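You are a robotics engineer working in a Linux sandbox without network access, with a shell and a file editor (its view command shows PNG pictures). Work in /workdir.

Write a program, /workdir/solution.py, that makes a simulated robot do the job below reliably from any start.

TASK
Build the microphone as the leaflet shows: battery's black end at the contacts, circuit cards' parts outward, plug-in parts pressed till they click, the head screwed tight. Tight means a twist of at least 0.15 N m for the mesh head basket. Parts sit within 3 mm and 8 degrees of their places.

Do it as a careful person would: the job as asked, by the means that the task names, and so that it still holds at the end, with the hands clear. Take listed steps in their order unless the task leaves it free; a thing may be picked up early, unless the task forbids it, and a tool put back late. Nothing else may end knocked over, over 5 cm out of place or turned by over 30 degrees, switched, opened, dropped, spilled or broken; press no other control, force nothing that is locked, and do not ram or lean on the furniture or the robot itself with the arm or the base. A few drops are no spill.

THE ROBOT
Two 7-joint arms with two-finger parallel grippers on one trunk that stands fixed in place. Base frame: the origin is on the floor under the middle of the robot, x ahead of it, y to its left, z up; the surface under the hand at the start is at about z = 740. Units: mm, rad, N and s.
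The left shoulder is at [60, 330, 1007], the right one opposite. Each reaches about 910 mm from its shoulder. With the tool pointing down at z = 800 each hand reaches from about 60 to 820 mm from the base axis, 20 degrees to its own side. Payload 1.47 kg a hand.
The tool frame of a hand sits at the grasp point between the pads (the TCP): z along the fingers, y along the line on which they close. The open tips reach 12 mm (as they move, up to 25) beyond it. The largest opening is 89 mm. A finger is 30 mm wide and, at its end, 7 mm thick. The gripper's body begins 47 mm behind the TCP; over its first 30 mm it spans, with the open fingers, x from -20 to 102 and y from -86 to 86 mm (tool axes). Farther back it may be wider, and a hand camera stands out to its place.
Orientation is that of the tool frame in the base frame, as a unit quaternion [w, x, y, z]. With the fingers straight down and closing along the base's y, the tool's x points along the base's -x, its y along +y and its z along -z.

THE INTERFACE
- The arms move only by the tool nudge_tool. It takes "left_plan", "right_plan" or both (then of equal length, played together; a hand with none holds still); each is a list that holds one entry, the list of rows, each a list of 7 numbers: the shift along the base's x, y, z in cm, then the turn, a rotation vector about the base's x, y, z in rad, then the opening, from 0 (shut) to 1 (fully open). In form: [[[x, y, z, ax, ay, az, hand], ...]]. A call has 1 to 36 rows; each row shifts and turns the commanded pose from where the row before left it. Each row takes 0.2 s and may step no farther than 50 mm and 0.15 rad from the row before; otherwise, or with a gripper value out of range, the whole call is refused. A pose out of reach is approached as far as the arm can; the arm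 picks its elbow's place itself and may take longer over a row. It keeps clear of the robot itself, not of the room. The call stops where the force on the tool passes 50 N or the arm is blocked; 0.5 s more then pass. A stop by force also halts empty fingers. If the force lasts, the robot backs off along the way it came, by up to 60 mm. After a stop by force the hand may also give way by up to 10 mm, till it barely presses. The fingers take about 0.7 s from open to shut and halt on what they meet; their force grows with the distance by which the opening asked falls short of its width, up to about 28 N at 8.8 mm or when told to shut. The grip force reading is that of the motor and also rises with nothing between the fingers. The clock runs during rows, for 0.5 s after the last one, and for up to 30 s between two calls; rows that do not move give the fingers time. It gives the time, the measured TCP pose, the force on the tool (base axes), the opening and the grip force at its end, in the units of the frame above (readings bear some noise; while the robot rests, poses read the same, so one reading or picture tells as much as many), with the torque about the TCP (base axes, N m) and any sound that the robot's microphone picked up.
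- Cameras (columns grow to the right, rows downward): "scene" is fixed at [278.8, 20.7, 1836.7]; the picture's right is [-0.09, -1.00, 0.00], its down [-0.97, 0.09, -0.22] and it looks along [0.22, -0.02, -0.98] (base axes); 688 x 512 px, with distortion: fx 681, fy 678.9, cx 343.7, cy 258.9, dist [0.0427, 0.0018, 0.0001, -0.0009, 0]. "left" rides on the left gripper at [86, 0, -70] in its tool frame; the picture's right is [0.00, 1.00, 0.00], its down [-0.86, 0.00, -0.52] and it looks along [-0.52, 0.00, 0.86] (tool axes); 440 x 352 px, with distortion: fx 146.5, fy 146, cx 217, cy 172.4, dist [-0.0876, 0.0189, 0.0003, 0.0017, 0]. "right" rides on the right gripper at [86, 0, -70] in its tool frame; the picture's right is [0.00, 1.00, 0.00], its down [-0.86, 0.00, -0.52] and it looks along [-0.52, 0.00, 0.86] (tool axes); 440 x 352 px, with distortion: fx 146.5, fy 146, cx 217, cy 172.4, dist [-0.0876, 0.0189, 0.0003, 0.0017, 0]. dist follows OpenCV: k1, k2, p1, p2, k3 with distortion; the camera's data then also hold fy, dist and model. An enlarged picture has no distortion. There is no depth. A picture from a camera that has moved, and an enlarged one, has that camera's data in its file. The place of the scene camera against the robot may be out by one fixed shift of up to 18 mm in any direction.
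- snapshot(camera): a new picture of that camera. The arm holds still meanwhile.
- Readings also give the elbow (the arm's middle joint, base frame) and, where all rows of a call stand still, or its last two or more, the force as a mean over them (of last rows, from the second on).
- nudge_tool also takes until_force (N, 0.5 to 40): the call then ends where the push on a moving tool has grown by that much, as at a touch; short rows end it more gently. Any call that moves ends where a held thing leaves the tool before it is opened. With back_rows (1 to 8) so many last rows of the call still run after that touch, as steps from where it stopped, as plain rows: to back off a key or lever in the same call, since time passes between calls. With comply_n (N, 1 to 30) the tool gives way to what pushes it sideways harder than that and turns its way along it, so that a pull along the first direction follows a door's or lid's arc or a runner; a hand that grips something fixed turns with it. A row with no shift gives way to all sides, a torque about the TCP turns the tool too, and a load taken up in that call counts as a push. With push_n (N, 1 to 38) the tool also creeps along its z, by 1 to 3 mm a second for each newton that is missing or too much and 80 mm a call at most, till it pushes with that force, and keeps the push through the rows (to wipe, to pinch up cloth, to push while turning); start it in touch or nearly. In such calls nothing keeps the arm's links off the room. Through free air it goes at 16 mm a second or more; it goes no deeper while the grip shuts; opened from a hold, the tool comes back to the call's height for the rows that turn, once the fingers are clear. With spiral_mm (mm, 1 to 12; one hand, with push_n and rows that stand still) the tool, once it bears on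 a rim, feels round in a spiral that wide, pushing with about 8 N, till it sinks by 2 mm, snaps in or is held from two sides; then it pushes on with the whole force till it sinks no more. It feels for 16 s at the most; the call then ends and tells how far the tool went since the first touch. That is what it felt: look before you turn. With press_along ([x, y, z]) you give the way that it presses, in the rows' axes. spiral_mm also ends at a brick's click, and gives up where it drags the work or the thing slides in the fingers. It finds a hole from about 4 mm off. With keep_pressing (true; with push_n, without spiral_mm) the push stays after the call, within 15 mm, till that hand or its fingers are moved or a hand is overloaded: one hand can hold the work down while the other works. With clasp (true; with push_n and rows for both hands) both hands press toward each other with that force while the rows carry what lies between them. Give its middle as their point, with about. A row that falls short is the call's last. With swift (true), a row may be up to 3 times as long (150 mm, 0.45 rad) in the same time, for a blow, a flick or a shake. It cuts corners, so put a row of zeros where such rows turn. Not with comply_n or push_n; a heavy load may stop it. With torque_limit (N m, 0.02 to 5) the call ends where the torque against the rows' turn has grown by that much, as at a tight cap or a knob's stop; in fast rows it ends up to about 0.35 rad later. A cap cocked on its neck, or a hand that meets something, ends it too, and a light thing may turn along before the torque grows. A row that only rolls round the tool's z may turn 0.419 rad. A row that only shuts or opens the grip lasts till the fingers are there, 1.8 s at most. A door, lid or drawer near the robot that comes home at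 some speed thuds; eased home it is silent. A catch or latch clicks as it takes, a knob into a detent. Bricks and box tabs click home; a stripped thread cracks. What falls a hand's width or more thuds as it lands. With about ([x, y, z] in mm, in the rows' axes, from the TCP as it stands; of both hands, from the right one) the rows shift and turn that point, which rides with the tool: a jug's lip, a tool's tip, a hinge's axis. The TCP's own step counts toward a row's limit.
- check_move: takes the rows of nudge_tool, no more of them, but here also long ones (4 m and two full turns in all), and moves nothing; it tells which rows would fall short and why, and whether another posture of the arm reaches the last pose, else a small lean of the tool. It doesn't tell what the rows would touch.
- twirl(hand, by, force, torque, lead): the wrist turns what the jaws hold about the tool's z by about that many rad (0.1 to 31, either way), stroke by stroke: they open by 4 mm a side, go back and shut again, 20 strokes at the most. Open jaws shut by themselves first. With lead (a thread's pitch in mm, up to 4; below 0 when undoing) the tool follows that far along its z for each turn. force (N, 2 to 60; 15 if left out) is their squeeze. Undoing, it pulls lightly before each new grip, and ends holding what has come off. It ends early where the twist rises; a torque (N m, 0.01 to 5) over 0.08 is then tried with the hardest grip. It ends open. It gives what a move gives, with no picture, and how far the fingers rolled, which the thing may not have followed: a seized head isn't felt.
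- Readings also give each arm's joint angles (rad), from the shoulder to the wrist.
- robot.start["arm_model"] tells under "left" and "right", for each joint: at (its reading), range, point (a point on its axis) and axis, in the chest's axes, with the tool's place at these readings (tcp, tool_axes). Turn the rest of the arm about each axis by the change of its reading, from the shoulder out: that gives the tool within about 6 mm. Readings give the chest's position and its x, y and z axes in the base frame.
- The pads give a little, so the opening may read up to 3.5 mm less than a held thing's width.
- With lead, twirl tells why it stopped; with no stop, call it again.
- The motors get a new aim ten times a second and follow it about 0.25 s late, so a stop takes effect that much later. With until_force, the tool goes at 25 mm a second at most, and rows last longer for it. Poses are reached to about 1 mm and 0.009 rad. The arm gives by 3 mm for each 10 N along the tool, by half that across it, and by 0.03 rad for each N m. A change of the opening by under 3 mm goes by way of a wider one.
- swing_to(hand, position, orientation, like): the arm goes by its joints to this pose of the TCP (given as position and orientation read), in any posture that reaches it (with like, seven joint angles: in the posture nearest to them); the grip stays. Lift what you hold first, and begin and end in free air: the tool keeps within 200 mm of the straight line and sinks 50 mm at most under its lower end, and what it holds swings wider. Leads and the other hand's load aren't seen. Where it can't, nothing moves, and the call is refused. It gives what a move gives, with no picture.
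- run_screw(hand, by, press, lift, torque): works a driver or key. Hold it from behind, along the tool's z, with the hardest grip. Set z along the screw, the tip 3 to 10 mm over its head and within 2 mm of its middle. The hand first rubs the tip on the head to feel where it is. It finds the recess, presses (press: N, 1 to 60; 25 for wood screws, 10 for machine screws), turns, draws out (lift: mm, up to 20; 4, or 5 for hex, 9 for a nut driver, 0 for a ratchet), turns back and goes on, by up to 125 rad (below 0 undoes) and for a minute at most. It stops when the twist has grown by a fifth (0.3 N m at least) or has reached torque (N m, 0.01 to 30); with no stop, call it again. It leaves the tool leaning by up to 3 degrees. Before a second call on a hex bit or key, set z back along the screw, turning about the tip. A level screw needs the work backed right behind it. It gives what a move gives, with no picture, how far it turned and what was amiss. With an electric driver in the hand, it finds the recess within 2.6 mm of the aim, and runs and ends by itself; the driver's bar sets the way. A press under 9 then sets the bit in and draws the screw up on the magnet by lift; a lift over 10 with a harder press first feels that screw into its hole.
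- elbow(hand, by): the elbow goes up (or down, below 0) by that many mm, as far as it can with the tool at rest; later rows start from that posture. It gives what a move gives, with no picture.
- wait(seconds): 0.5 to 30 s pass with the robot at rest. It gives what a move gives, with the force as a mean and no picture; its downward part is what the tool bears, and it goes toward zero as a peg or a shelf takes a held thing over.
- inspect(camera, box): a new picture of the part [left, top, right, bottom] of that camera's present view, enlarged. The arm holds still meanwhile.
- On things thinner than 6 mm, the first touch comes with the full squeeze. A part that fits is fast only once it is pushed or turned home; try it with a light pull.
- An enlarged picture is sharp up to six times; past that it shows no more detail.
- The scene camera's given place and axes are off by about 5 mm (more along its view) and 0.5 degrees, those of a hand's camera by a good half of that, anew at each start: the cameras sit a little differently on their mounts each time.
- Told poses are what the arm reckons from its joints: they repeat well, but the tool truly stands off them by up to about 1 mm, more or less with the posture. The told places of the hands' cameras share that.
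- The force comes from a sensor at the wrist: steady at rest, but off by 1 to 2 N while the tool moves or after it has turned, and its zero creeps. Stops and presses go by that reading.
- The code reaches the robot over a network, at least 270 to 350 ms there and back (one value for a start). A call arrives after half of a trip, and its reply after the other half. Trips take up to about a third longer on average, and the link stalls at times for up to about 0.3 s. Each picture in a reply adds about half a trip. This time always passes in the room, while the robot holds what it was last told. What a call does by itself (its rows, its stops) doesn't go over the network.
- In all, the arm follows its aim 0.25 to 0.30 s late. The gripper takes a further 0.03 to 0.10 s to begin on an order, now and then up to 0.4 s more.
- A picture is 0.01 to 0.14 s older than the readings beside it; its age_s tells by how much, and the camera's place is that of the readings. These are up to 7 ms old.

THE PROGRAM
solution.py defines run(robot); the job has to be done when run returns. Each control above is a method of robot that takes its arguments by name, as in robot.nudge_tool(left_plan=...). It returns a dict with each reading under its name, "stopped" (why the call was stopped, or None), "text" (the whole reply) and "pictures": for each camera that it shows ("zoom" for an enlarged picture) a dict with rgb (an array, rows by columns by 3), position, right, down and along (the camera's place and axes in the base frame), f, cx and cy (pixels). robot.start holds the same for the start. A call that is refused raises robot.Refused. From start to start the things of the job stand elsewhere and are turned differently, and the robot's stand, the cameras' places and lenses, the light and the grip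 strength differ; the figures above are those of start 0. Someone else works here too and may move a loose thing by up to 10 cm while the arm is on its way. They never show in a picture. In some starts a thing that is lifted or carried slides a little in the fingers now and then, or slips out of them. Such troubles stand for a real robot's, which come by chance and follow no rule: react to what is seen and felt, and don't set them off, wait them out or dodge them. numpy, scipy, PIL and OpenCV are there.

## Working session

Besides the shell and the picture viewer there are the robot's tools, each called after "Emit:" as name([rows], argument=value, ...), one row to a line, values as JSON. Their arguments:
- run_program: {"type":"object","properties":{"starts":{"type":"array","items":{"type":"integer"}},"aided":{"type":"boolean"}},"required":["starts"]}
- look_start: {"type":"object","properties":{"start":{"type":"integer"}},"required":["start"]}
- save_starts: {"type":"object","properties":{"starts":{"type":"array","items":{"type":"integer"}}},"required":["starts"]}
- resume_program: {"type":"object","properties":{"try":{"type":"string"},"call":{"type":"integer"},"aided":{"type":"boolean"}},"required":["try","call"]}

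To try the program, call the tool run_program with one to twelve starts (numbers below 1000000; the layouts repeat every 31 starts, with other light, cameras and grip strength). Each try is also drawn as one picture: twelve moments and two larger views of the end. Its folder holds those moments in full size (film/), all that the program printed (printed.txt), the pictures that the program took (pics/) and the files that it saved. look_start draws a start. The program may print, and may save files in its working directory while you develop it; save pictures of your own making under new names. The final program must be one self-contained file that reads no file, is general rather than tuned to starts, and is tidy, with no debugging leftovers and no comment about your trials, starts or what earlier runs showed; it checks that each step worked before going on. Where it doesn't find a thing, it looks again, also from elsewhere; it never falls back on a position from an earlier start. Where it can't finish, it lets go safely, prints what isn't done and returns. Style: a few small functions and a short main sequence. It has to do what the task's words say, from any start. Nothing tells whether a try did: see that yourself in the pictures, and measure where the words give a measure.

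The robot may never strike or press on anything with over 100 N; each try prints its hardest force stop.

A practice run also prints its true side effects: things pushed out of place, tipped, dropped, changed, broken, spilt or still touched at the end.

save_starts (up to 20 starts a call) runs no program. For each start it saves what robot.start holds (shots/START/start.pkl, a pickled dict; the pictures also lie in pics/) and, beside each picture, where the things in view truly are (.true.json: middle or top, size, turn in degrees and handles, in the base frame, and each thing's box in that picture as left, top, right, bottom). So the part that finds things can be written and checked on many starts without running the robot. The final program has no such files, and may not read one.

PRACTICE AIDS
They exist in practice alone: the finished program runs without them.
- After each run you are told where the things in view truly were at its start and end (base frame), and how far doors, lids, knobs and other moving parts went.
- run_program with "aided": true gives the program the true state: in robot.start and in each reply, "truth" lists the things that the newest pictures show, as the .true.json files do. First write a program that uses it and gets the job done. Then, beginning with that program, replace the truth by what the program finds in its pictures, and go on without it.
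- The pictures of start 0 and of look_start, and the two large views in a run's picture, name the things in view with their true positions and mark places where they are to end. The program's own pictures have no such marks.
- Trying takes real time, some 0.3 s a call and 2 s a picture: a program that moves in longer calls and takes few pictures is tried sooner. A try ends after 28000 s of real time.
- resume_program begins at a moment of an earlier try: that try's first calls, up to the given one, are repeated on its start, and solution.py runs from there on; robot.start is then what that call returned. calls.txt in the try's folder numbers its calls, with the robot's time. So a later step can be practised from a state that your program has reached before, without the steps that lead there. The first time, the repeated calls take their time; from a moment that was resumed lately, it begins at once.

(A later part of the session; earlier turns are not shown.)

```bash
cd /workdir && cat src/b_shapes.py src/c_fit.py
```

```text
# ---------------------------------------------------------------- the kit

def rounded(width, depth, radius, z0, z1):
    return np.vstack([lathe((2 * radius, z0), (2 * radius, z1), x=a * (width / 2 - radius), y=b * (depth / 2 - radius),
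                            sides=16) for a in (-1, 1) for b in (-1, 1)])


TOP = 24.0  # height of the desk base's top face
MAT = np.array([842.0, 324.0, 9.0])

SHAPES = {
    "base": Shape(
        Piece("slate", rounded(199.2, 169.3, 18, 2, TOP)),
        Piece("steel", drum(25.9, TOP, TOP + 14, y=40), box(16.7, 8.6, TOP, TOP + 14, y=40)),
        Piece("steel", box(23.6, 16.7, TOP, TOP + 14, y=-45), box(12.8, 6.7, TOP, TOP + 14, y=-45)),
        Piece("grey", box(8, 8, TOP + 9, TOP, 66, 5, tip=0)),
        Piece("steel", lathe((5.9, TOP), (5.9, TOP + 12), (3.7, TOP + 15), x=66, y=-48, sides=16)),
        Piece("steel", lathe((11.6, TOP), (11.6, TOP + 1.8), x=66, y=-48, sides=6)),
        Piece("slate", box(33.4, 16.4, TOP, TOP + 12, -66, -4.65), box(27.6, 13.5, TOP, TOP + 12, -66, -6.1)),
        Piece("slate", box(33.4, 16.4, TOP, TOP + 12, -66, -45.35), box(27.6, 13.5, TOP, TOP + 12, -66, -43.9))),
    "battery": Shape(
        Piece("yellow", box(26.1, 33.6, 0, 16.4, y=-7.5)),
        Piece("black", box(26.1, 10.4, 0, 16.4, y=14.5)),
        Piece("steel", wheel(7.8, 19.7, 24.2, 8.3, -6.4)),
        Piece("steel", wheel(6.2, 19.7, 24.2, 8.3, 6.4))),
    "rubber ring": Shape(Piece("red", drum(43.5, 0, 13), drum(27, 0, 13))),
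    "mute cap": Shape(Piece("red", box(17.5, 17.5, 0, 14.7), box(8.5, 8.5, 0, 9))),
    "gain knob": Shape(Piece("steel", lathe((25.3, 0), (25.3, 12), (24.2, 16.6), (22.5, 17.7)), drum(7.5, 0, 12))),
    "battery cover": Shape(Piece("grey", box(40.6, 63.6, 0, 21.5), box(35, 58.2, 0, 19))),
    "frame": Shape(
        Piece("steel", box(16, 8, 0, 12, tip=2)),
        Piece("steel", lathe((36, 12), (46.8, 24.2), (48, 32.2))),
        Piece("steel", lathe((41.2, 32.2), (41.2, 36.6), (37, 38.3))),
        *[Piece("gold", box(7.1, 15.9, 38.3, 104, x=14.7 * side), box(3, 2.7, 38.3, 104, 12.65 * side, 4.2),
                box(3, 2.7, 38.3, 104, 12.65 * side, -4.2)) for side in (-1, 1)],
        *[Piece("steel", lathe((3.5, 104), (3.5, 110), (1.6, 112), x=16.45 * side, sides=12)) for side in (-1, 1)]),
    "card": Shape(
        Piece("green", box(27.7, 1.9, 0, 62)),
        Piece("blue", drum(5.4, 20, 32, 5.7, -3.8)),
        Piece("red", box(9, 4.9, 20, 31, -3.1, -3.4)),
        Piece("black", box(14, 2, 37, 43, y=-1.95))),
    "tube": Shape(Piece("teal", drum(47.8, 0, 71.8), drum(42, 0, 71.8))),
    "deck": Shape(
        Piece("steel", drum(51.7, 0, 4), drum(4.3, 0, 4, 16.45), drum(4.3, 0, 4, -16.45)),
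        Piece("steel", drum(43.1, 4, 18.8), drum(39, 4, 18.8)),
        Piece("steel", box(18.5, 13.7, 4, 13), box(10.7, 6.7, 4, 13))),
    "saddle": Shape(
        Piece("black", box(10, 6, 0, 8, tip=1.8)),
        Piece("black", box(17.7, 12.9, 8, 24.9), box(8.7, 4.7, 17, 24.9))),
    "capsule": Shape(
        Piece("gold", box(8, 4, 0, 6.9, tip=1.3)),
        Piece("gold", box(13.8, 8.9, 6.9, 11.5)),
        Piece("steel", wheel(29.7, -4.5, 4.5, 25.1)),
        Piece("gold", wheel(22.9, -4.7, 4.7, 25.1))),
    "brass ring": Shape(Piece("gold", drum(51.4, 0, 7.9), drum(44.6, 0, 7.9))),
    "basket": Shape(
        Piece("steel", drum(51.2, 0, 11.9), drum(45, 0, 11.9)),
        Piece("mesh", drum(50.4, 11.9, 58), drum(45, 11.9, 58)),
        Piece("steel", lathe((50.4, 58), (46.5, 64), (40, 68), (28, 71), (10, 72.5)))),
    "pop filter": Shape(
        Piece("black", box(12, 6, 0, 10, tip=1.8)),
        Piece("black", box(20, 14, 10, 36)),
        Piece("black", drum(7, 36, 110)),
        Piece("black", wheel(90, -5, 5, 153), wheel(78, -5, -1, 153), wheel(78, 1, 5, 153))),
    "mat": Shape(Piece("mat", box(*MAT[:2], -1, 0))),
    "holders": Shape(
        *[Piece("wood", box(44, 18, 0, 12, x, 100), box(29, 3, 0, 12, x, 100)) for x in (-260, -335)],
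        Piece("wood", box(42, 42, 0, 13, -175, 100), box(17, 9, 0, 13, -175, 100)),
        Piece("wood", box(28, 23, 0, 9, -375, 0), box(11, 7, 0, 9, -375, 0)),
        Piece("wood", box(28, 22, 0, 7, -330, -90), box(9, 5, 0, 7, -330, -90)),
        Piece("wood", drum(50, 0, 12, 185, 5)), Piece("wood", drum(41, 12, 19, 185, 5)),
        Piece("wood", box(42, 36, 0, 12, 320, 65), box(13, 7, 0, 12, 320, 65))),
    "leaflet": Shape(Piece("paper", place(turn(X, -20), box(420, 3, 0, 297)))),
}

# A pinch: the heading of the closing line in the part, the width there, and the patch that the pads
# may hold (from, to across the closing line; from, to in height).
Pinch = namedtuple("Pinch", "heading width across heights")
# A part: how many turns about its axis look alike (0 if round), its weight in N, the height of its
# centre of mass, and its pinches.
Part = namedtuple("Part", "turns weight middle pinches")

PARTS = {
    "battery": Part(1, 0.5, 8, [Pinch(0, 26.4, (-23, 19), (1, 15.5))]),
    "rubber ring": Part(0, 0.15, 6.5, [Pinch(0, 43.7, (0, 0), (0, 13))]),
    "mute cap": Part(4, 0.05, 8, [Pinch(0, 17.8, (-8, 8), (0, 14.5))]),
    "gain knob": Part(0, 0.2, 9, [Pinch(0, 25.3, (0, 0), (0, 12))]),
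    "battery cover": Part(2, 0.2, 14, [Pinch(0, 40.6, (-31, 31), (0, 21)), Pinch(90, 63.6, (-20, 20), (0, 21))]),
    "frame": Part(2, 1.2, 38, [Pinch(90, 16, (-18, 18), (40, 104)), Pinch(0, 36.5, (-8, 8), (40, 104))]),
    "card": Part(1, 0.1, 30, [Pinch(90, 2, (-14, 14), (50, 62)), Pinch(0, 27.8, (-1, 1), (30, 62))]),
    "tube": Part(0, 1.0, 36, [Pinch(0, 48, (0, 0), (0, 72))]),
    "deck": Part(2, 0.6, 6, [Pinch(a, 43, (0, 0), (5, 18.5)) for a in range(0, 180, 15)]),
    "saddle": Part(2, 0.05, 15, [Pinch(90, 13, (-8.5, 8.5), (8, 25)), Pinch(0, 17.8, (-6, 6), (8, 25))]),
    "capsule": Part(2, 0.2, 23, [Pinch(0, 29.9, (-4.5, 4.5), (25, 25)), Pinch(90, 9.8, (-10, 10), (16, 36))]),
    "brass ring": Part(0, 0.4, 4, [Pinch(0, 51.6, (0, 0), (0, 8))]),
    "basket": Part(0, 0.6, 36, [Pinch(0, 50.8, (0, 0), (13, 58))]),
    "pop filter": Part(2, 0.4, 115, [Pinch(90, 10, (-10, 10), (190, 197)), Pinch(90, 14, (-10, 10), (12, 36)),
                                     Pinch(0, 20, (-7, 7), (12, 36))]),
}
REVERSIBLE = ("rubber ring", "tube", "brass ring")

# A step of the leaflet: the part, its place on the base, how far it travels from the first touch to
# its place, and how far above its place the fingers may let it go.
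Step = namedtuple("Step", "kind seat entry drop")

STEPS = [
    Step("battery", pose((-66, -25.3, TOP)), 12, 3),
    Step("rubber ring", pose((0, 40, TOP)), 14, 0),
    Step("mute cap", pose((66, 5, TOP + 1)), 8, 0),
    Step("gain knob", pose((66, -48, TOP + 3)), 12, 0),
    Step("battery cover", pose((-66, -25, TOP)), 16.5, 0),
    Step("frame", pose((0, 40, 26)), 12, 0),
    Step("card", pose((0, 35.8, 64.3)), 66, 22),
    Step("card", pose((0, 44.2, 64.3)) @ turn(Z, 180), 66, 22),
    Step("tube", pose((0, 40, 58.2)), 80, 0),
    Step("deck", pose((0, 40, 130)), 8, 0),
    Step("saddle", pose((0, 40, 135)), 8, 0),
    Step("capsule", pose((0, 40, 153)), 7, 0),
    Step("brass ring", pose((0, 40, 134)), 15, 2),
    Step("basket", pose((0, 40, 142)), 7, 0),
    Step("pop filter", pose((0, -45, 28)), 10, 0),
]


# ---------------------------------------------------------------- fitting shapes to pictures

SIZE_WEIGHT = 1 / 0.2 ** 2  # rounded edges make a shape look smaller or larger by about 0.2 mm


class View:
    """A picture without distortion, and the pose of the camera that took it."""

    def __init__(self, rgb, camera, f, centre, blockers=()):
        self.rgb, self.camera, self.f, self.centre = rgb, camera, f, np.asarray(centre, float)
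        self.blockers = list(blockers)
        smooth = cv2.GaussianBlur(rgb.astype(np.float32), (0, 0), 1.0)
        self.slopes = [cv2.Sobel(smooth, cv2.CV_32F, *d, ksize=1) / 2 for d in ((1, 0), (0, 1))]
        grain = np.percentile(norm(self.slopes[0][::3, ::3]), 30)
        self.faint = 0.5 + 1.5 * grain + 0.012 * norm(cv2.blur(smooth, (7, 7)))

    @property
    def eye(self):
        return self.camera[:3, 3]

    def project(self, points):
        local = place(inverse(self.camera), points)
        return self.centre + self.f * local[..., :2] / np.maximum(local[..., 2:], 1.0)

    def scale(self, point):
        """Pixels per mm at this point."""
        return self.f / max((point - self.eye) @ self.camera[:3, 2], 1.0)

    def on_level(self, pixels, z):
        """The points at height z that show at these pixels."""
        flat = (np.asarray(pixels, float) - self.centre) / self.f
        ways = np.concatenate([flat, np.ones_like(flat[..., :1])], axis=-1) @ self.camera[:3, :3].T
        return self.eye + ways * ((z - self.eye[2]) / ways[..., 2])[..., None]

    def shows(self, points, others=()):
        """Which points lie in the picture, hidden neither by the hand nor by the others (shape, pose)."""
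        uv = self.project(points)
        seen = np.all((uv > 2) & (uv < np.array(self.rgb.shape[1::-1]) - 3), axis=1)
        for shape, T in [*self.blockers, *others]:
            centre = place(T, shape.centre)
            near = seen & (norm(np.cross(centre - points, unit(self.eye - points))) < shape.radius)
            if near.any():
                seen[near] = ~shape.hides(place(inverse(T), points[near]), place(inverse(T), self.eye))
        return seen

    def outline(self, shape, T, others=()):
        """The edge points of a shape that show: places, pixels, normals in the picture and lengths in mm."""
        rows = shape.outline(place(inverse(T), self.eye))
        rows = rows[self.shows(place(T, rows[:, :3]), others)]
        points = place(T, rows[:, :3])
        uv = self.project(points)
        along = (self.project(place(T, rows[:, :3] + 0.1 * rows[:, 3:6])) - uv) / 0.1
        lengths = rows[:, 12] * norm(along) / self.scale(place(T, shape.centre))
        return points, uv, unit(along)[:, ::-1] * [1, -1], lengths

    def edges_near(self, uv, normals, reach):
        """For each pixel the offsets of the four clearest edges along its normal, and their clarity (0 to 1)."""
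        steps = np.arange(-reach - 1, reach + 2)
        along = normals[:, ::-1] * [-1, 1]
        slope_x = slope_y = 0
        for aside in (-1.5, 0, 1.5):
            grid = ((uv + aside * along)[:, None] + steps[:, None] * normals[:, None]).astype(np.float32)
            slope_x = slope_x + cv2.remap(self.slopes[0], grid, None, cv2.INTER_LINEAR) / 3
            slope_y = slope_y + cv2.remap(self.slopes[1], grid, None, cv2.INTER_LINEAR) / 3
        across = norm(slope_x * normals[:, :1, None] + slope_y * normals[:, 1:, None])
        askew = norm(slope_x * along[:, :1, None] + slope_y * along[:, 1:, None])
        before, here, after = across[:, :-2], across[:, 1:-1], across[:, 2:]
        strength = np.maximum(here - askew[:, 1:-1], 0) * ((here >= before) & (here > after))
        strength /= cv2.remap(self.faint, grid, None, cv2.INTER_NEAREST, borderMode=cv2.BORDER_REPLICATE)[:, 1:-1]
        offsets = steps[1:-1] + np.clip((before - after) / np.minimum(2 * (before + after - 2 * here), -1e-6), -1, 1)
        best = np.argsort(-strength, axis=1)[:, :4]
        strength = np.take_along_axis(strength, best, 1)
        return np.take_along_axis(offsets, best, 1), strength ** 2 / (strength ** 2 + 1)


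def trust(shift, tilt, axes=np.eye(3)):
    """Weights for a pose known to so many mm along, and degrees about, the given axes."""
    weights = np.zeros((6, 6))
    weights[:3, :3] = axes @ np.diag(np.ones(3) / np.square(shift)) @ axes.T
    weights[3:, 3:] = axes @ np.diag(np.ones(3) / np.square(np.radians(tilt))) @ axes.T
    return weights


def match_edges(view, shape, T, others, reach):
    """Edges within reach (mm) of a shape's outline: offsets in mm, clarities, lengths, and how the
    outline shifts with a step of the shape, with its size and with a step of the camera."""
    points, uv, normals, lengths = view.outline(shape, T, others)
    if not len(points):
        return np.zeros((0, 4)), np.zeros((0, 4)), lengths, np.zeros((0, 13))
    centre, R = place(T, shape.centre), view.camera[:3, :3]
    scale = view.scale(centre)
    offsets, clarity = view.edges_near(uv, normals, int(max(3, reach * scale)))
    flat = (uv - view.centre) / view.f
    way = np.c_[normals, -np.sum(normals * flat, axis=1)] @ R.T
    way *= (view.f / scale / ((points - view.eye) @ R[:, 2]))[:, None]
    slopes = np.c_[way, np.cross(points - centre, way), np.sum((points - centre) * way, axis=1) / shape.radius,
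                   -way @ R, -np.cross(points - view.eye, way) @ R]
    return offsets / scale, clarity, lengths, slopes


def solve_step(matches, spreads, weights, pull):
    """The step that brings the outlines onto their edges, against a prior that pulls toward a step."""
    offsets, clarity, lengths, slopes = (np.concatenate(part) for part in zip(*matches))
    slopes, step = slopes[:, :len(pull)], np.zeros(len(pull))
    for spread in spreads:
        belief = clarity * np.exp(-0.5 * ((offsets - (slopes @ step)[:, None]) / spread) ** 2)
        belief *= (0.1 * lengths / (belief.sum(axis=1) + 0.15))[:, None] / max(spread, 0.3) ** 2
        step = np.linalg.solve(slopes.T @ (belief.sum(axis=1)[:, None] * slopes) + weights,
                               slopes.T @ (belief * offsets).sum(axis=1) + weights @ pull)
    return step


def edge_stages(views, point, reach):
    """Pairs of search reach and spreads, from coarse to as fine as the pictures allow."""
    finest = max(0.22, 0.7 / max(view.scale(point) for view in views))
    widths = [w for w in (8.0, 4.0, 2.0, 1.0) if 2.5 * finest < w <= max(reach, 1.0)]
    return [(w * 1.5, np.geomspace(w / 2, w / 4, 6)) for w in widths] + [(4 * finest, [finest] * 6)]


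def fit(shape, T, views, weights, others=(), reach=4.0, anchor=None):
    """The pose near T in which the shape's outline lies on the edges of the views."""
    anchor = T if anchor is None else anchor
    for width, spreads in edge_stages(views, place(T, shape.centre), reach):
        matches = [match_edges(view, shape, T, others, width) for view in views]
        pull = np.r_[difference(T, anchor, shape.centre), 0]
        T = nudged(T, solve_step(matches, spreads, block_diag(weights, SIZE_WEIGHT), pull)[:6], shape.centre)
    return T


def support(shape, T, views, others=()):
    """The share of the outline that lies on edges, and the length of the outline that shows."""
    found = total = 0.0
    for view in views:
        spread = max(0.35, 0.8 / view.scale(place(T, shape.centre)))
        offsets, clarity, lengths, _ = match_edges(view, shape, T, others, 2.5 * spread)
        found += lengths @ (clarity * np.exp(-0.5 * (offsets / spread) ** 2)).max(axis=1, initial=0)
        total += lengths.sum()
    return found / max(total, 1.0), total


def fit_mount(shape, T, views, fingers):
    """The shape's pose, and the correction to the pose of the hand's camera that took all these views."""
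    mount, anchor = np.eye(4), T
    weights = block_diag(trust(20, 5), SIZE_WEIGHT, trust(4, 0.5))
    coarse, fine = edge_stages(views, T[:3, 3], 8.0), edge_stages(views, T[:3, 3], 2.0)
    for stage, (width, spreads) in enumerate(coarse + fine):
        matches = [match_edges(view, shape, T, (), width) for view in views]
        for view in views if stage >= len(coarse) else ():
            bare = View(view.rgb, view.camera, view.f, view.centre)
            *found, slopes = match_edges(bare, fingers, view.tool, (), width)
            matches.append((*found, slopes * (np.arange(13) > 6)))
        pull = np.r_[difference(T, anchor, shape.centre), 0, difference(mount, np.eye(4))]
        step = solve_step(matches, spreads, weights, pull)
        T, change = nudged(T, step[:6], shape.centre), nudged(np.eye(4), step[7:])
        mount = mount @ change
        for view in views:
            view.camera = view.camera @ change
    return T, mount
```

```bash
cd /workdir && cat src/e_arm.py src/f_hand.py src/g_plan.py
```

```text
# ---------------------------------------------------------------- the arms

DOWN = pose(rotation=np.diag([-1.0, 1.0, -1.0]))
CAMERA = pose((86.2, 0, -70), np.array([[0, 1, 0], [-0.856, 0, -0.517], [-0.517, 0, 0.856]]).T)
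WIDE = 88.8


def tip(opening):
    """How far the finger tips reach beyond the grasp point."""
    return np.sqrt(55 ** 2 - (opening / 2 - 8.5) ** 2) - 30


def balls(xs, ys, zs, radius):
    return [(*centre, radius) for centre in itertools.product(xs, ys, zs)]


def finger_balls(opening):
    """The fingers and their links as rows of centre and radius, in the tool's frame."""
    half, end = opening / 2, tip(opening)
    knuckle = np.array([np.interp(opening, (0, 53, WIDE), v) for v in ((52, 70, 81), (-45, -52, -67))])
    rows = balls(np.linspace(-13, 13, 7), [half + 3.2], end - np.array([3.2, 9]), 3.2)
    rows += balls((-13, 13), [half + 3.2], end - np.linspace(14, 37, 6), 3.2)
    rows += balls([0], [half + 6.5], end - np.linspace(15, 35, 4), 6.5)
    rows += balls((-7, 7), [half + 12], [end - 46], 8)
    for share in (0.33, 0.66, 1):
        y, z = (1 - share) * np.array([half + 12, end - 46]) + share * knuckle
        rows.append((0, y, z, 9))
    return np.vstack([rows, np.array(rows) * [1, -1, 1, 1]])


BODY_BALLS = np.array(balls((-12, 3, 19), np.linspace(-41, 41, 6), [-59], 13) + balls([3], (-26, 0, 26), (-80, -105), 31)
                      + balls([0], (-15, 15), [-135], 39) + balls([0], [0], (-170, -200, -230), 40)
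                      + balls([-44], [0], (-92, -110), 22) + [(91, 0, -82, 26), (65, 0, -106, 14)])


def hand_balls(opening):
    return np.vstack([finger_balls(opening), BODY_BALLS])


def hand_shape(opening):
    """What of a hand shows in its own camera."""
    half, end = opening / 2, tip(opening)
    pads = [box(34, 8.5, end - 42, end + 1, y=side * (half + 3.4)) for side in (-1, 1)]
    ribs = [box(30, 30, -50, end - 35, y=side * (half + 16)) for side in (-1, 1)]
    ribs += [box(18, 9, end - 42, end - 7, y=side * (half + 10)) for side in (-1, 1)]
    return Shape(*[Piece("black", corners) for corners in pads + ribs + [box(56, 108, -70, -46, x=4)]])


def finger_shape(opening):
    """The pads and their plates, true to size."""
    def plate(width, radius, y0, y1, z0, z1):
        ends = [wheel(2 * radius, y0, y1, z1 - radius, side * (width / 2 - radius)) for side in (-1, 1)]
        return np.vstack([*ends, box(width, abs(y1 - y0), z0, z0 + 1, y=(y0 + y1) / 2)])

    half, end = opening / 2, tip(opening)
    return Shape(*[Piece("black", corners) for side in (-1, 1) for corners in (
        plate(29, 1.2, side * half, side * (half + 2), end - 37.9, end - 0.75),
        plate(31.8, 3, side * (half + 2), side * (half + 6.9), end - 39, end))])


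class Linkage:
    """An arm's joints."""
    EASY = np.array([0, 0.2, 0, 1.7, 0, 1.1, 0])

    def __init__(self, model, chest):
        self.at, self.axes = np.array(model["at"]), unit(np.array(model["axis"]))
        self.points = np.array(model["point"]) + chest
        self.tool = pose(np.array(model["tcp"]) + chest, Rotation.from_matrix(np.array(model["tool_axes"]).T).as_matrix())
        self.low, self.high = np.array(model["range"]).T + [[0.14], [-0.14]]
        self.low[3] = 0.68
        self.shoulder = self.points[0]

    def forward(self, q):
        """For rows of joint angles: the tool's poses, and the joints' points and axes."""
        T, points, axes = np.tile(np.eye(4), (len(q), 1, 1)), [], []
        for point, axis, change in zip(self.points, self.axes, (q - self.at).T):
            points.append(T[:, :3, :3] @ point + T[:, :3, 3])
            axes.append(T[:, :3, :3] @ axis)
            step = np.tile(np.eye(4), (len(q), 1, 1))
            step[:, :3, :3] = Rotation.from_rotvec(change[:, None] * axis).as_matrix()
            step[:, :3, 3] = point - step[:, :3, :3] @ point
            T = T @ step
        return T @ self.tool, np.stack(points, axis=1), np.stack(axes, axis=1)

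    def solve(self, goals, near=None):
        """Joint angles for these poses, easy ones or near the given ones, and which of them get there."""
        goals = np.asarray(goals)
        if near is None:
            out = goals[:, :3, 3] - 200 * goals[:, :3, 2] - self.shoulder
            q = np.tile(self.EASY, (len(goals), 1))
            q[:, 0] = np.arctan2(out[:, 1], out[:, 0]) * self.axes[0, 2]
        else:
            q = np.broadcast_to(near, (len(goals), 7)).copy()
        for count in range(45):
            T, points, axes = self.forward(q)
            twist = Rotation.from_matrix(goals[:, :3, :3] @ T[:, :3, :3].transpose(0, 2, 1)).as_rotvec()
            error = np.c_[(goals[:, :3, 3] - T[:, :3, 3]) / 300, twist]
            J = np.concatenate([np.cross(axes, T[:, None, :3, 3] - points) / 300, axes], axis=2).transpose(0, 2, 1)
            if near is None and count == 0:
                q[:, 6] += np.sum(twist * axes[:, 6], axis=1)
                continue
            ease = np.zeros_like(q) if near is not None or count > 25 else -0.2 * q * [0, 0, 1, 0, 0.3, 0, 0]
            J = J * np.where(((q <= self.low) | (q >= self.high)) & (count % 3 > 0), 0.05, 1)[:, None]
            rest = (error - (J @ ease[..., None])[..., 0])[..., None]
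            step = ease + (J.transpose(0, 2, 1) @ np.linalg.solve(J @ J.transpose(0, 2, 1) + 0.002 * np.eye(6), rest))[..., 0]
            q += step * np.minimum(1, 0.5 / np.abs(step).max(axis=1, initial=1e-9))[:, None]
            if near is None and count < 25:
                q[:, 6] = (q[:, 6] + np.pi) % (2 * np.pi) - np.pi
            q = np.clip(q, self.low, self.high)
            if norm(error).max() < 1e-3 and (near is not None or count > 25):
                break
        return q, norm(error) < 0.004

    def strain(self, q):
        """How near to their limits these postures are: 0 when easy, about 1 at a limit."""
        gap = np.minimum(q - self.low, self.high - q)
        return (np.clip(1 - gap / 0.45, 0, 1) ** 2).sum(axis=-1)

    def link_balls(self, points):
        """Balls along the forearm and wrist, for rows of joint points."""
        elbow, wrist = points[:, 3], points[:, 5]
        centres = np.stack([wrist + share * (elbow - wrist) for share in (0, 0.15, 0.3, 0.5, 0.7, 1)], axis=1)
        return np.concatenate([centres, np.full((*centres.shape[:2], 1), 66.0)], axis=2)


class Setback(Exception):
    """A step did not work out."""


class Thing:
    def __init__(self, kind, T=None):
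        self.kind, self.shape, self.pose = kind, SHAPES[kind], T


class Space:
    """The room that the things leave free."""

    def __init__(self, things, mat):
        self.mat = mat
        self.tree = cKDTree(np.vstack([place(thing.pose, thing.shape.points) for thing in things]))

    def floor(self, points, radius=0.0):
        local = np.abs(place(inverse(self.mat), points))
        on_mat = (local[..., 0] < MAT[0] / 2 + radius) & (local[..., 1] < MAT[1] / 2 + radius)
        return self.mat[2, 3] - np.where(on_mat, 0, MAT[2])

    def above(self, spheres):
        """The least gap between each set of balls and the mat or table."""
        centres, radii = spheres[..., :3], spheres[..., 3]
        return (centres[..., 2] - radii - self.floor(centres, radii + 1)).min(axis=-1)

    def beside(self, spheres, enough=25.0):
        """The least gap between each set of balls and the things, up to enough."""
        centres, radii = spheres[..., :3], spheres[..., 3]
        gaps = np.empty(radii.shape)
        for group in (radii < 10, radii >= 10):
            if group.any():
                reach = radii[group].max() + enough
                gaps[group] = self.tree.query(centres[group], distance_upper_bound=reach)[0] - radii[group]
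        return np.minimum(gaps.min(axis=-1), enough)

    def gap(self, spheres, enough=25.0):
        return np.minimum(self.above(spheres), self.beside(spheres, enough))


def carried(poses, spheres):
    """The balls, given in the tool's frame, at each of the tool's poses."""
    poses = np.asarray(poses)
    centres = np.einsum("nij,kj->nki", poses[:, :3, :3], spheres[:, :3]) + poses[:, None, :3, 3]
    return np.concatenate([centres, np.broadcast_to(spheres[:, 3:], (*centres.shape[:2], 1))], axis=2)


def between(A, B, step):
    """Poses on the straight way from A to B, at most step mm and 0.1 rad apart."""
    change = difference(A, B)
    count = int(np.ceil(max(norm(change[:3]) / step, norm(change[3:]) / 0.1, 1e-6)))
    return [nudged(A, change * k / count) for k in range(1, count + 1)]


def zoom(robot, camera, middle, half, size):
    """The enlarged picture of a square round a pixel, and its camera's pose."""
    half = np.minimum(half, np.array(size) / 2)
    middle = np.clip(middle, half, size - half)
    picture = robot.inspect(camera=camera, box=[int(round(v)) for v in (*(middle - half), *(middle + half))])["pictures"]["zoom"]
    return picture, camera_pose(picture)


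def camera_pose(picture):
    axes = np.c_[picture["right"], picture["down"], picture["along"]]
    return pose(picture["position"], Rotation.from_matrix(axes).as_matrix())


class Hand:
    """One arm with its gripper and camera."""

    def __init__(self, robot, name):
        self.robot, self.name = robot, name
        self.side = 1 if name == "left" else -1
        self.arm = Linkage(robot.start["arm_model"][name], np.array(robot.start["chest position"]))
        self.lens = robot.start["pictures"][name]
        self.mount = CAMERA
        self.load = self.grasp = None
        self.asked = WIDE
        self.note(robot.start)
        self.aim = self.pose

    def note(self, reply):
        w, *xyz = reply[self.name + "_orientation"]
        self.pose = pose(reply[self.name + "_position"], Rotation.from_quat([*xyz, w]).as_matrix())
        self.joints = np.array(reply[self.name + "_joint angles"])
        self.opening = reply[self.name + "_opening"]
        self.force = np.array(reply[self.name + "_wrist_force"])
        self.reply = reply
        if self.load:
            self.load.pose = self.pose @ self.grasp
        return reply

    def call(self, control, **arguments):
        """Any control that moves this hand to a pose of its own choosing."""
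        reply = self.note(getattr(self.robot, control)(hand=self.name, **arguments))
        self.aim = self.pose
        return reply

    def glide(self, poses, **options):
        """Moves through these poses; tells whether the last one was reached without a stop."""
        for first in range(0, len(poses), 36):
            chunk, rows = poses[first:first + 36], []
            for A, B in zip([self.aim, *chunk], chunk):
                change = difference(A, B)
                rows.append([*map(float, change[:3] / 10), *map(float, change[3:]), float(self.asked / WIDE)])
            reply = self.note(self.robot.nudge_tool(**{self.name + "_plan": [rows]}, **options))
            miss = difference(self.pose, chunk[-1])
            if reply["stopped"] or norm(miss[:3]) > 5 or norm(miss[3:]) > 0.05:
                self.aim = self.pose
                return False
            self.aim = chunk[-1]
        return True

    def line(self, goal, step=25.0, **options):
        return self.glide(between(self.aim, goal, step), **options)

    def grip(self, opening):
        self.asked = float(np.clip(opening, 0, WIDE))
        self.glide([self.aim])

    def balls(self):
        """The hand with what it holds."""
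        if not self.load:
            return np.vstack([hand_balls(self.opening), finger_balls(self.asked)])
        points = place(self.grasp, self.load.shape.skin[::5, :3])
        return np.vstack([hand_balls(self.opening), np.c_[points, np.zeros(len(points))]])

    def route(self, space, goal):
        """A free way in joint space to the posture goal, as rows of joint angles; None if there is none."""
        spheres, arm = self.balls(), self.arm

        def gaps(q):
            poses, points, _ = arm.forward(q)
            near_self = norm(poses[:, :2, 3] - arm.shoulder[:2]) - 150
            return np.minimum(near_self, space.gap(np.concatenate([carried(poses, spheres), arm.link_balls(points)], axis=1)))

        def raised(q, lift):
            T = arm.forward(q[None])[0][0]
            inward = unit((arm.shoulder - T[:3, 3]) * [1, 1, 0])
            options, ok = arm.solve([shifted(T, lift * (Z + share * inward)) for share in (0, 0.3, 0.6, 1)], q)
            return options[ok.argmax()]

        ends = np.array([self.joints, goal])
        end_gaps, end_places = gaps(ends), arm.forward(ends)[0][:, :3, 3]
        lifts = [(0, 0), (0, 50), (50, 0), (50, 50), (110, 40), (40, 110), (110, 110), (180, 60), (60, 180), (180, 180),
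                 (250, 120), (120, 250), (260, 260)]
        for detour, (first, last) in itertools.product((False, True), lifts):
            stops = [ends[0], raised(ends[0], first), raised(ends[1], last), ends[1]]
            if detour:
                stops.insert(2, np.r_[(stops[1][0] + stops[2][0]) / 2, -0.4, 0, 2.0, 0, 1.5, (stops[1][6] + stops[2][6]) / 2])
            way = np.vstack([np.linspace(a, b, int(np.abs((b - a) / [1, 1, 1, 1, 2, 2, 3]).max() / 0.02) + 2)
                             for a, b in zip(stops, stops[1:])])
            from_ends = norm(arm.forward(way)[0][:, None, :3, 3] - end_places)
            needed = np.minimum(18, (np.minimum(end_gaps, 18) - 3 + 0.15 * from_ends).min(axis=1))
            if np.all(gaps(way[::4]) >= needed[::4]) and np.all(gaps(way) >= needed):
                return way
        return None

    def travel(self, space, goal, joints=None):
        """Goes round the things to the pose goal."""
        near, ok = self.arm.solve([goal], self.joints)
        if joints is None:
            easy, reached = self.arm.solve([goal])
            joints = easy[0] if reached[0] or not ok[0] else near[0]
        way = self.route(space, joints)
        if way is None:
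            raise Setback("no free way for the %s hand" % self.name)
        poses = self.arm.forward(way)[0]
        start, end = difference(poses[0], self.aim), difference(poses[-1], goal)
        poses = [nudged(T, start + share * (end - start)) for T, share in zip(poses, np.linspace(0, 1, len(way)))]
        speed = 0.75 if self.load else 1.0
        cost = [max(norm(change[:3]) / 42, norm(change[3:]) / 0.13, np.abs(b - a).max() / 0.16) / speed
                for change, a, b in zip(map(difference, poses, poses[1:]), way, way[1:])]
        spent = np.r_[0, np.cumsum(cost)]
        marks = np.interp(np.linspace(0, spent[-1], int(spent[-1]) + 2)[1:], spent, np.arange(len(way)))
        rows = [nudged(poses[k], (mark - k) * difference(poses[k], poses[k + 1]))
                for mark, k in zip(marks, np.minimum(marks.astype(int), len(way) - 2))]
        if not self.glide(rows):
            if self.reply["stopped"]:
                raise Setback("the %s hand was stopped on its way: %s" % (self.name, self.reply["stopped"]))
            self.swing(goal, joints)

    def swing(self, goal, joints):
        x, y, z, w = Rotation.from_matrix(goal[:3, :3]).as_quat()
        try:
            self.call("swing_to", position=goal[:3, 3].tolist(), orientation=[w, x, y, z], like=joints.tolist())
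        except self.robot.Refused as refusal:
            raise Setback("the %s hand does not get there: %s" % (self.name, refusal))

    def view(self, point, radius):
        """An enlarged view of a ball round point."""
        local = place(inverse(self.pose @ self.mount), point)
        flat, lens = local[:2] / max(local[2], 1.0), self.lens
        bend = 1 + lens["dist"][0] * min(flat @ flat, 2) + lens["dist"][1] * min(flat @ flat, 2) ** 2
        half = max(29.0, lens["f"] * radius / max(local[2], 1.0) * (1 + 0.4 * flat @ flat))
        middle = np.array([lens["cx"], lens["cy"]]) + lens["f"] * flat * bend
        picture, told = zoom(self.robot, self.name, middle, half * np.array([1.25, 1]), lens["rgb"].shape[1::-1])
        self.pose = pose(self.pose[:3, 3], told[:3, :3] @ CAMERA[:3, :3].T)
        view = View(picture["rgb"], self.pose @ self.mount, picture["f"], (picture["cx"], picture["cy"]),
                    [(hand_shape(self.opening), self.pose)])
        view.tool = self.pose
        return view


def scene_view(robot, corners):
    """The part of the scene camera's picture that shows these points, pieced together from enlarged ones."""
    lens = robot.start["pictures"]["scene"]
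    size, factor = np.array(lens["rgb"].shape[1::-1]), 3
    plain = View(lens["rgb"], camera_pose(lens), lens["f"], (lens["cx"], lens["cy"]))
    uv = np.clip(plain.project(corners), 0, size - 1)
    low, high = uv.min(axis=0), uv.max(axis=0)
    centre = (plain.centre - low) * factor
    canvas = np.zeros((*((high - low) * factor).astype(int)[::-1], 3), np.uint8)
    tile = size / factor
    counts = np.ceil((high - low) / (0.92 * tile)).astype(int)
    for cell in itertools.product(*map(range, counts)):
        middle = low + (np.array(cell) + 0.5) * (high - low) / counts
        if np.any(np.all(np.abs(uv - middle) < (high - low) / counts / 2 + 1, axis=1)):
            picture, _ = zoom(robot, "scene", middle, tile / 2, size)
            k = factor * lens["f"] / picture["f"]
            warp = np.c_[k * np.eye(2), centre - k * np.array([picture["cx"], picture["cy"]])]
            cv2.warpAffine(picture["rgb"], warp, canvas.shape[1::-1], canvas, borderMode=cv2.BORDER_TRANSPARENT)
    return View(canvas, plain.camera, factor * lens["f"], centre)


# ---------------------------------------------------------------- choosing a grip

# Grips that differ only in where the pads lie: the tool's poses in the part's frame, how poorly
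# each holds, and the part's width there.
Grips = namedtuple("Grips", "poses costs width")
# A place for the tool, with the arm's joints and the fingers' opening there.
Stand = namedtuple("Stand", "cost pose joints opening")
Plan = namedtuple("Plan", "cost hand grip width take put")


def likenesses(kind):
    """The turns that leave a part as it is."""
    count = PARTS[kind].turns or 24
    turns = [turn(Z, 360 * k / count) for k in range(count)]
    if kind in REVERSIBLE:
        turns += [T @ pose(2 * SHAPES[kind].centre) @ turn(X, 180) for T in turns]
    return np.array(turns)


def pad_cost(part, patch, forward, aside, end):
    """How poorly a pad holds this patch when it points forward and its end lies there."""
    inward = np.c_[(end - patch) @ forward, 16 - np.abs((patch - end) @ aside), 36 - (end - patch) @ forward].min(axis=1)
    held = patch[inward > 0]
    if len(held) < 2 or inward.max() < 3:
        return np.inf
    spread = np.sqrt(held.var(axis=0).sum()) + 1
    lever = norm(held.mean(axis=0) - [0, part.middle])
    off_middle = (held.mean(axis=0) - end) @ aside
    return (2.5 / spread) ** 2 + (3.5 / inward.max()) ** 2 + part.weight * lever / spread / 5 + (off_middle / 12) ** 2


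@functools.cache
def grips(kind):
    """The ways to hold a part, by pinch and lean of the tool."""
    part, tree, found = PARTS[kind], cKDTree(SHAPES[kind].points), []
    for pinch, lean in itertools.product(part.pinches, np.arange(-105, 106, 15)):
        patch = np.array(list(itertools.product(*[np.linspace(a, b, int((b - a) / 1.5) + 1) for a, b in pinch[2:]])))
        forward, aside = turn(X, lean)[1:3, 1:3] @ [0, -1], turn(X, lean)[1:3, 1]
        spheres, span = hand_balls(pinch.width + 0.8), max(8, np.ptp(patch @ aside) / 2 - 6)
        options = []
        for depth, offset in itertools.product((4, 5, 6, 7.5, 9, 12, 16, 22, 30, 38, 46), np.linspace(-span, span, 5)):
            end = ((patch @ forward).min() + depth) * forward + ((patch @ aside).mean() + offset) * aside
            options.append((pad_cost(part, patch, forward, aside, end) + pinch_cost(lean), end - tip(pinch.width) * forward))
        for side in (1, -1) if part.turns == 1 else (1,):
            poses = np.array([turn(Z, pinch.heading) @ pose((0, *middle)) @ turn(X, lean) @ turn(Z, 90 * side) @ DOWN
                              for _, middle in options])
            costs = np.array([cost for cost, _ in options])
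            gaps = tree.query(carried(poses, spheres)[..., :3], distance_upper_bound=50)[0] - spheres[:, 3]
            fine = (costs < 6) & (gaps.min(axis=1) > -0.2) & (gaps[:, -len(BODY_BALLS):].min(axis=1) > 6)
            if fine.any():
                found.append(Grips(poses[fine], costs[fine], pinch.width))
    return found


def pinch_cost(lean):
    return 0.25 * np.radians(lean) ** 2


def room_costs(space, poses, width, opening):
    """How cramped a hand is at each of these poses, shut and open, and on its way back from there."""
    fingers = carried(poses, np.vstack([finger_balls(width), finger_balls(opening)]))
    body = carried(poses, BODY_BALLS)
    costs, low = np.full(len(poses), np.inf), space.above(fingers)
    clear = (low > 0.3) & (space.above(body) > 8)
    if clear.any():
        back = np.c_[-poses[clear, :3, 2], np.zeros(clear.sum())][:, None]
        near = np.minimum(space.beside(fingers[clear], 6), space.beside(fingers[clear, 1::2] + 25 * back, 6))
        wide = np.min([space.beside(body[clear] + way, 20) for way in (0, 50 * back, 100 * back, [0, 0, 45, 0])], axis=0)
        cost = 2 * (1 - near / 6) ** 2 + 2 * (1 - wide / 20) ** 2 + 2 * np.clip(1 - low[clear] / 3, 0, 1) ** 2
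        costs[clear] = np.where((near > 0.3) & (wide > 5), cost, np.inf)
    return costs


def reach_costs(hand, space, poses, lift):
    """How strained the arm is at each of these poses and at that lift above them; and its joints."""
    costs, joints = np.full(len(poses), np.inf), np.zeros((len(poses), 7))
    slope = np.arccos(np.clip(-poses[:, 2, 2], -1, 1))
    tried = np.flatnonzero((norm(poses[:, :3, 3] - 150 * poses[:, :3, 2] - hand.arm.shoulder) < 800) & (slope < 1.85))
    if len(tried):
        joints[tried], ok = hand.arm.solve(poses[tried])
        tried = tried[ok]
    if len(tried):
        raised, ok = hand.arm.solve(pose(lift * Z) @ poses[tried], joints[tried])
        gap = space.gap(hand.arm.link_balls(hand.arm.forward(joints[tried])[1]))
        strain = hand.arm.strain(joints[tried]) + hand.arm.strain(raised) / 2
        costs[tried] = np.where(ok & (gap > 5), strain + 1 - gap / 25 + 0.4 * slope[tried] ** 2, np.inf)
    return costs, joints


class Site:
    """Where a hand is to take or put a part: the poses that the part may have there, and the room round it."""

    def __init__(self, space, poses, lift, openings):
        self.space, self.poses, self.lift, self.openings = space, np.asarray(poses), lift, openings

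    def reach(self, hand, families):
        """For each family of grips (row) and pose of the part (column) the cost of reaching there."""
        middles = np.array([family.poses[family.costs.argmin()] for family in families])
        costs, _ = reach_costs(hand, self.space, (self.poses[None] @ middles[:, None]).reshape(-1, 4, 4), self.lift)
        return costs.reshape(len(families), -1)

    def room(self, family, reach):
        """For each grip of a family the least cost here, and the tool's pose and the opening for it."""
        columns = [k for k in np.argsort(reach)[:12] if reach[k] < reach.min() + 2]
        poses = self.poses[columns][None] @ family.poses[:, None]
        openings = [min(family.width + extra, WIDE) for extra in self.openings]
        costs = np.stack([room_costs(self.space, poses.reshape(-1, 4, 4), family.width, opening).reshape(poses.shape[:2])
                          + reach[columns] + 0.7 * k for k, opening in enumerate(openings)], axis=2)
        column, opening = np.unravel_index(costs.reshape(len(poses), -1).argmin(axis=1), costs.shape[1:])
        return costs.min(axis=(1, 2)), poses[np.arange(len(poses)), column], np.array(openings)[opening]

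    def stand(self, hand, cost, T, opening):
        reach, joints = reach_costs(hand, self.space, T[None], self.lift)
        return Stand(cost, T, joints[0], opening) if np.isfinite(reach[0]) else None


def best_plan(hands, families, sites):
    """The hand and grip that serve these sites best, with a stand at each; None if there is none."""
    ranked, best = [], None
    for hand in hands:
        reaches = [site.reach(hand, families) for site in sites]
        for family, *rows in zip(families, *reaches):
            ranked.append((family.costs.min() + sum(row.min() for row in rows), hand, family, rows))
    for bound, hand, family, rows in sorted((entry for entry in ranked if np.isfinite(entry[0])), key=lambda entry: entry[0]):
        if best and bound + 0.6 * (best.cost - ranked_bound) + 0.1 >= best.cost:
            break
        rooms = [site.room(family, row) for site, row in zip(sites, rows)]
        totals = family.costs + sum(room[0] for room in rooms)
        k = totals.argmin()
        if totals[k] < (best.cost if best else np.inf):
            stands = [site.stand(hand, *(column[k] for column in room)) for site, room in zip(sites, rooms)]
            if all(stands):
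                best, ranked_bound = Plan(totals[k], hand, family.poses[k], family.width, stands[0], stands[-1]), bound
    return best
```

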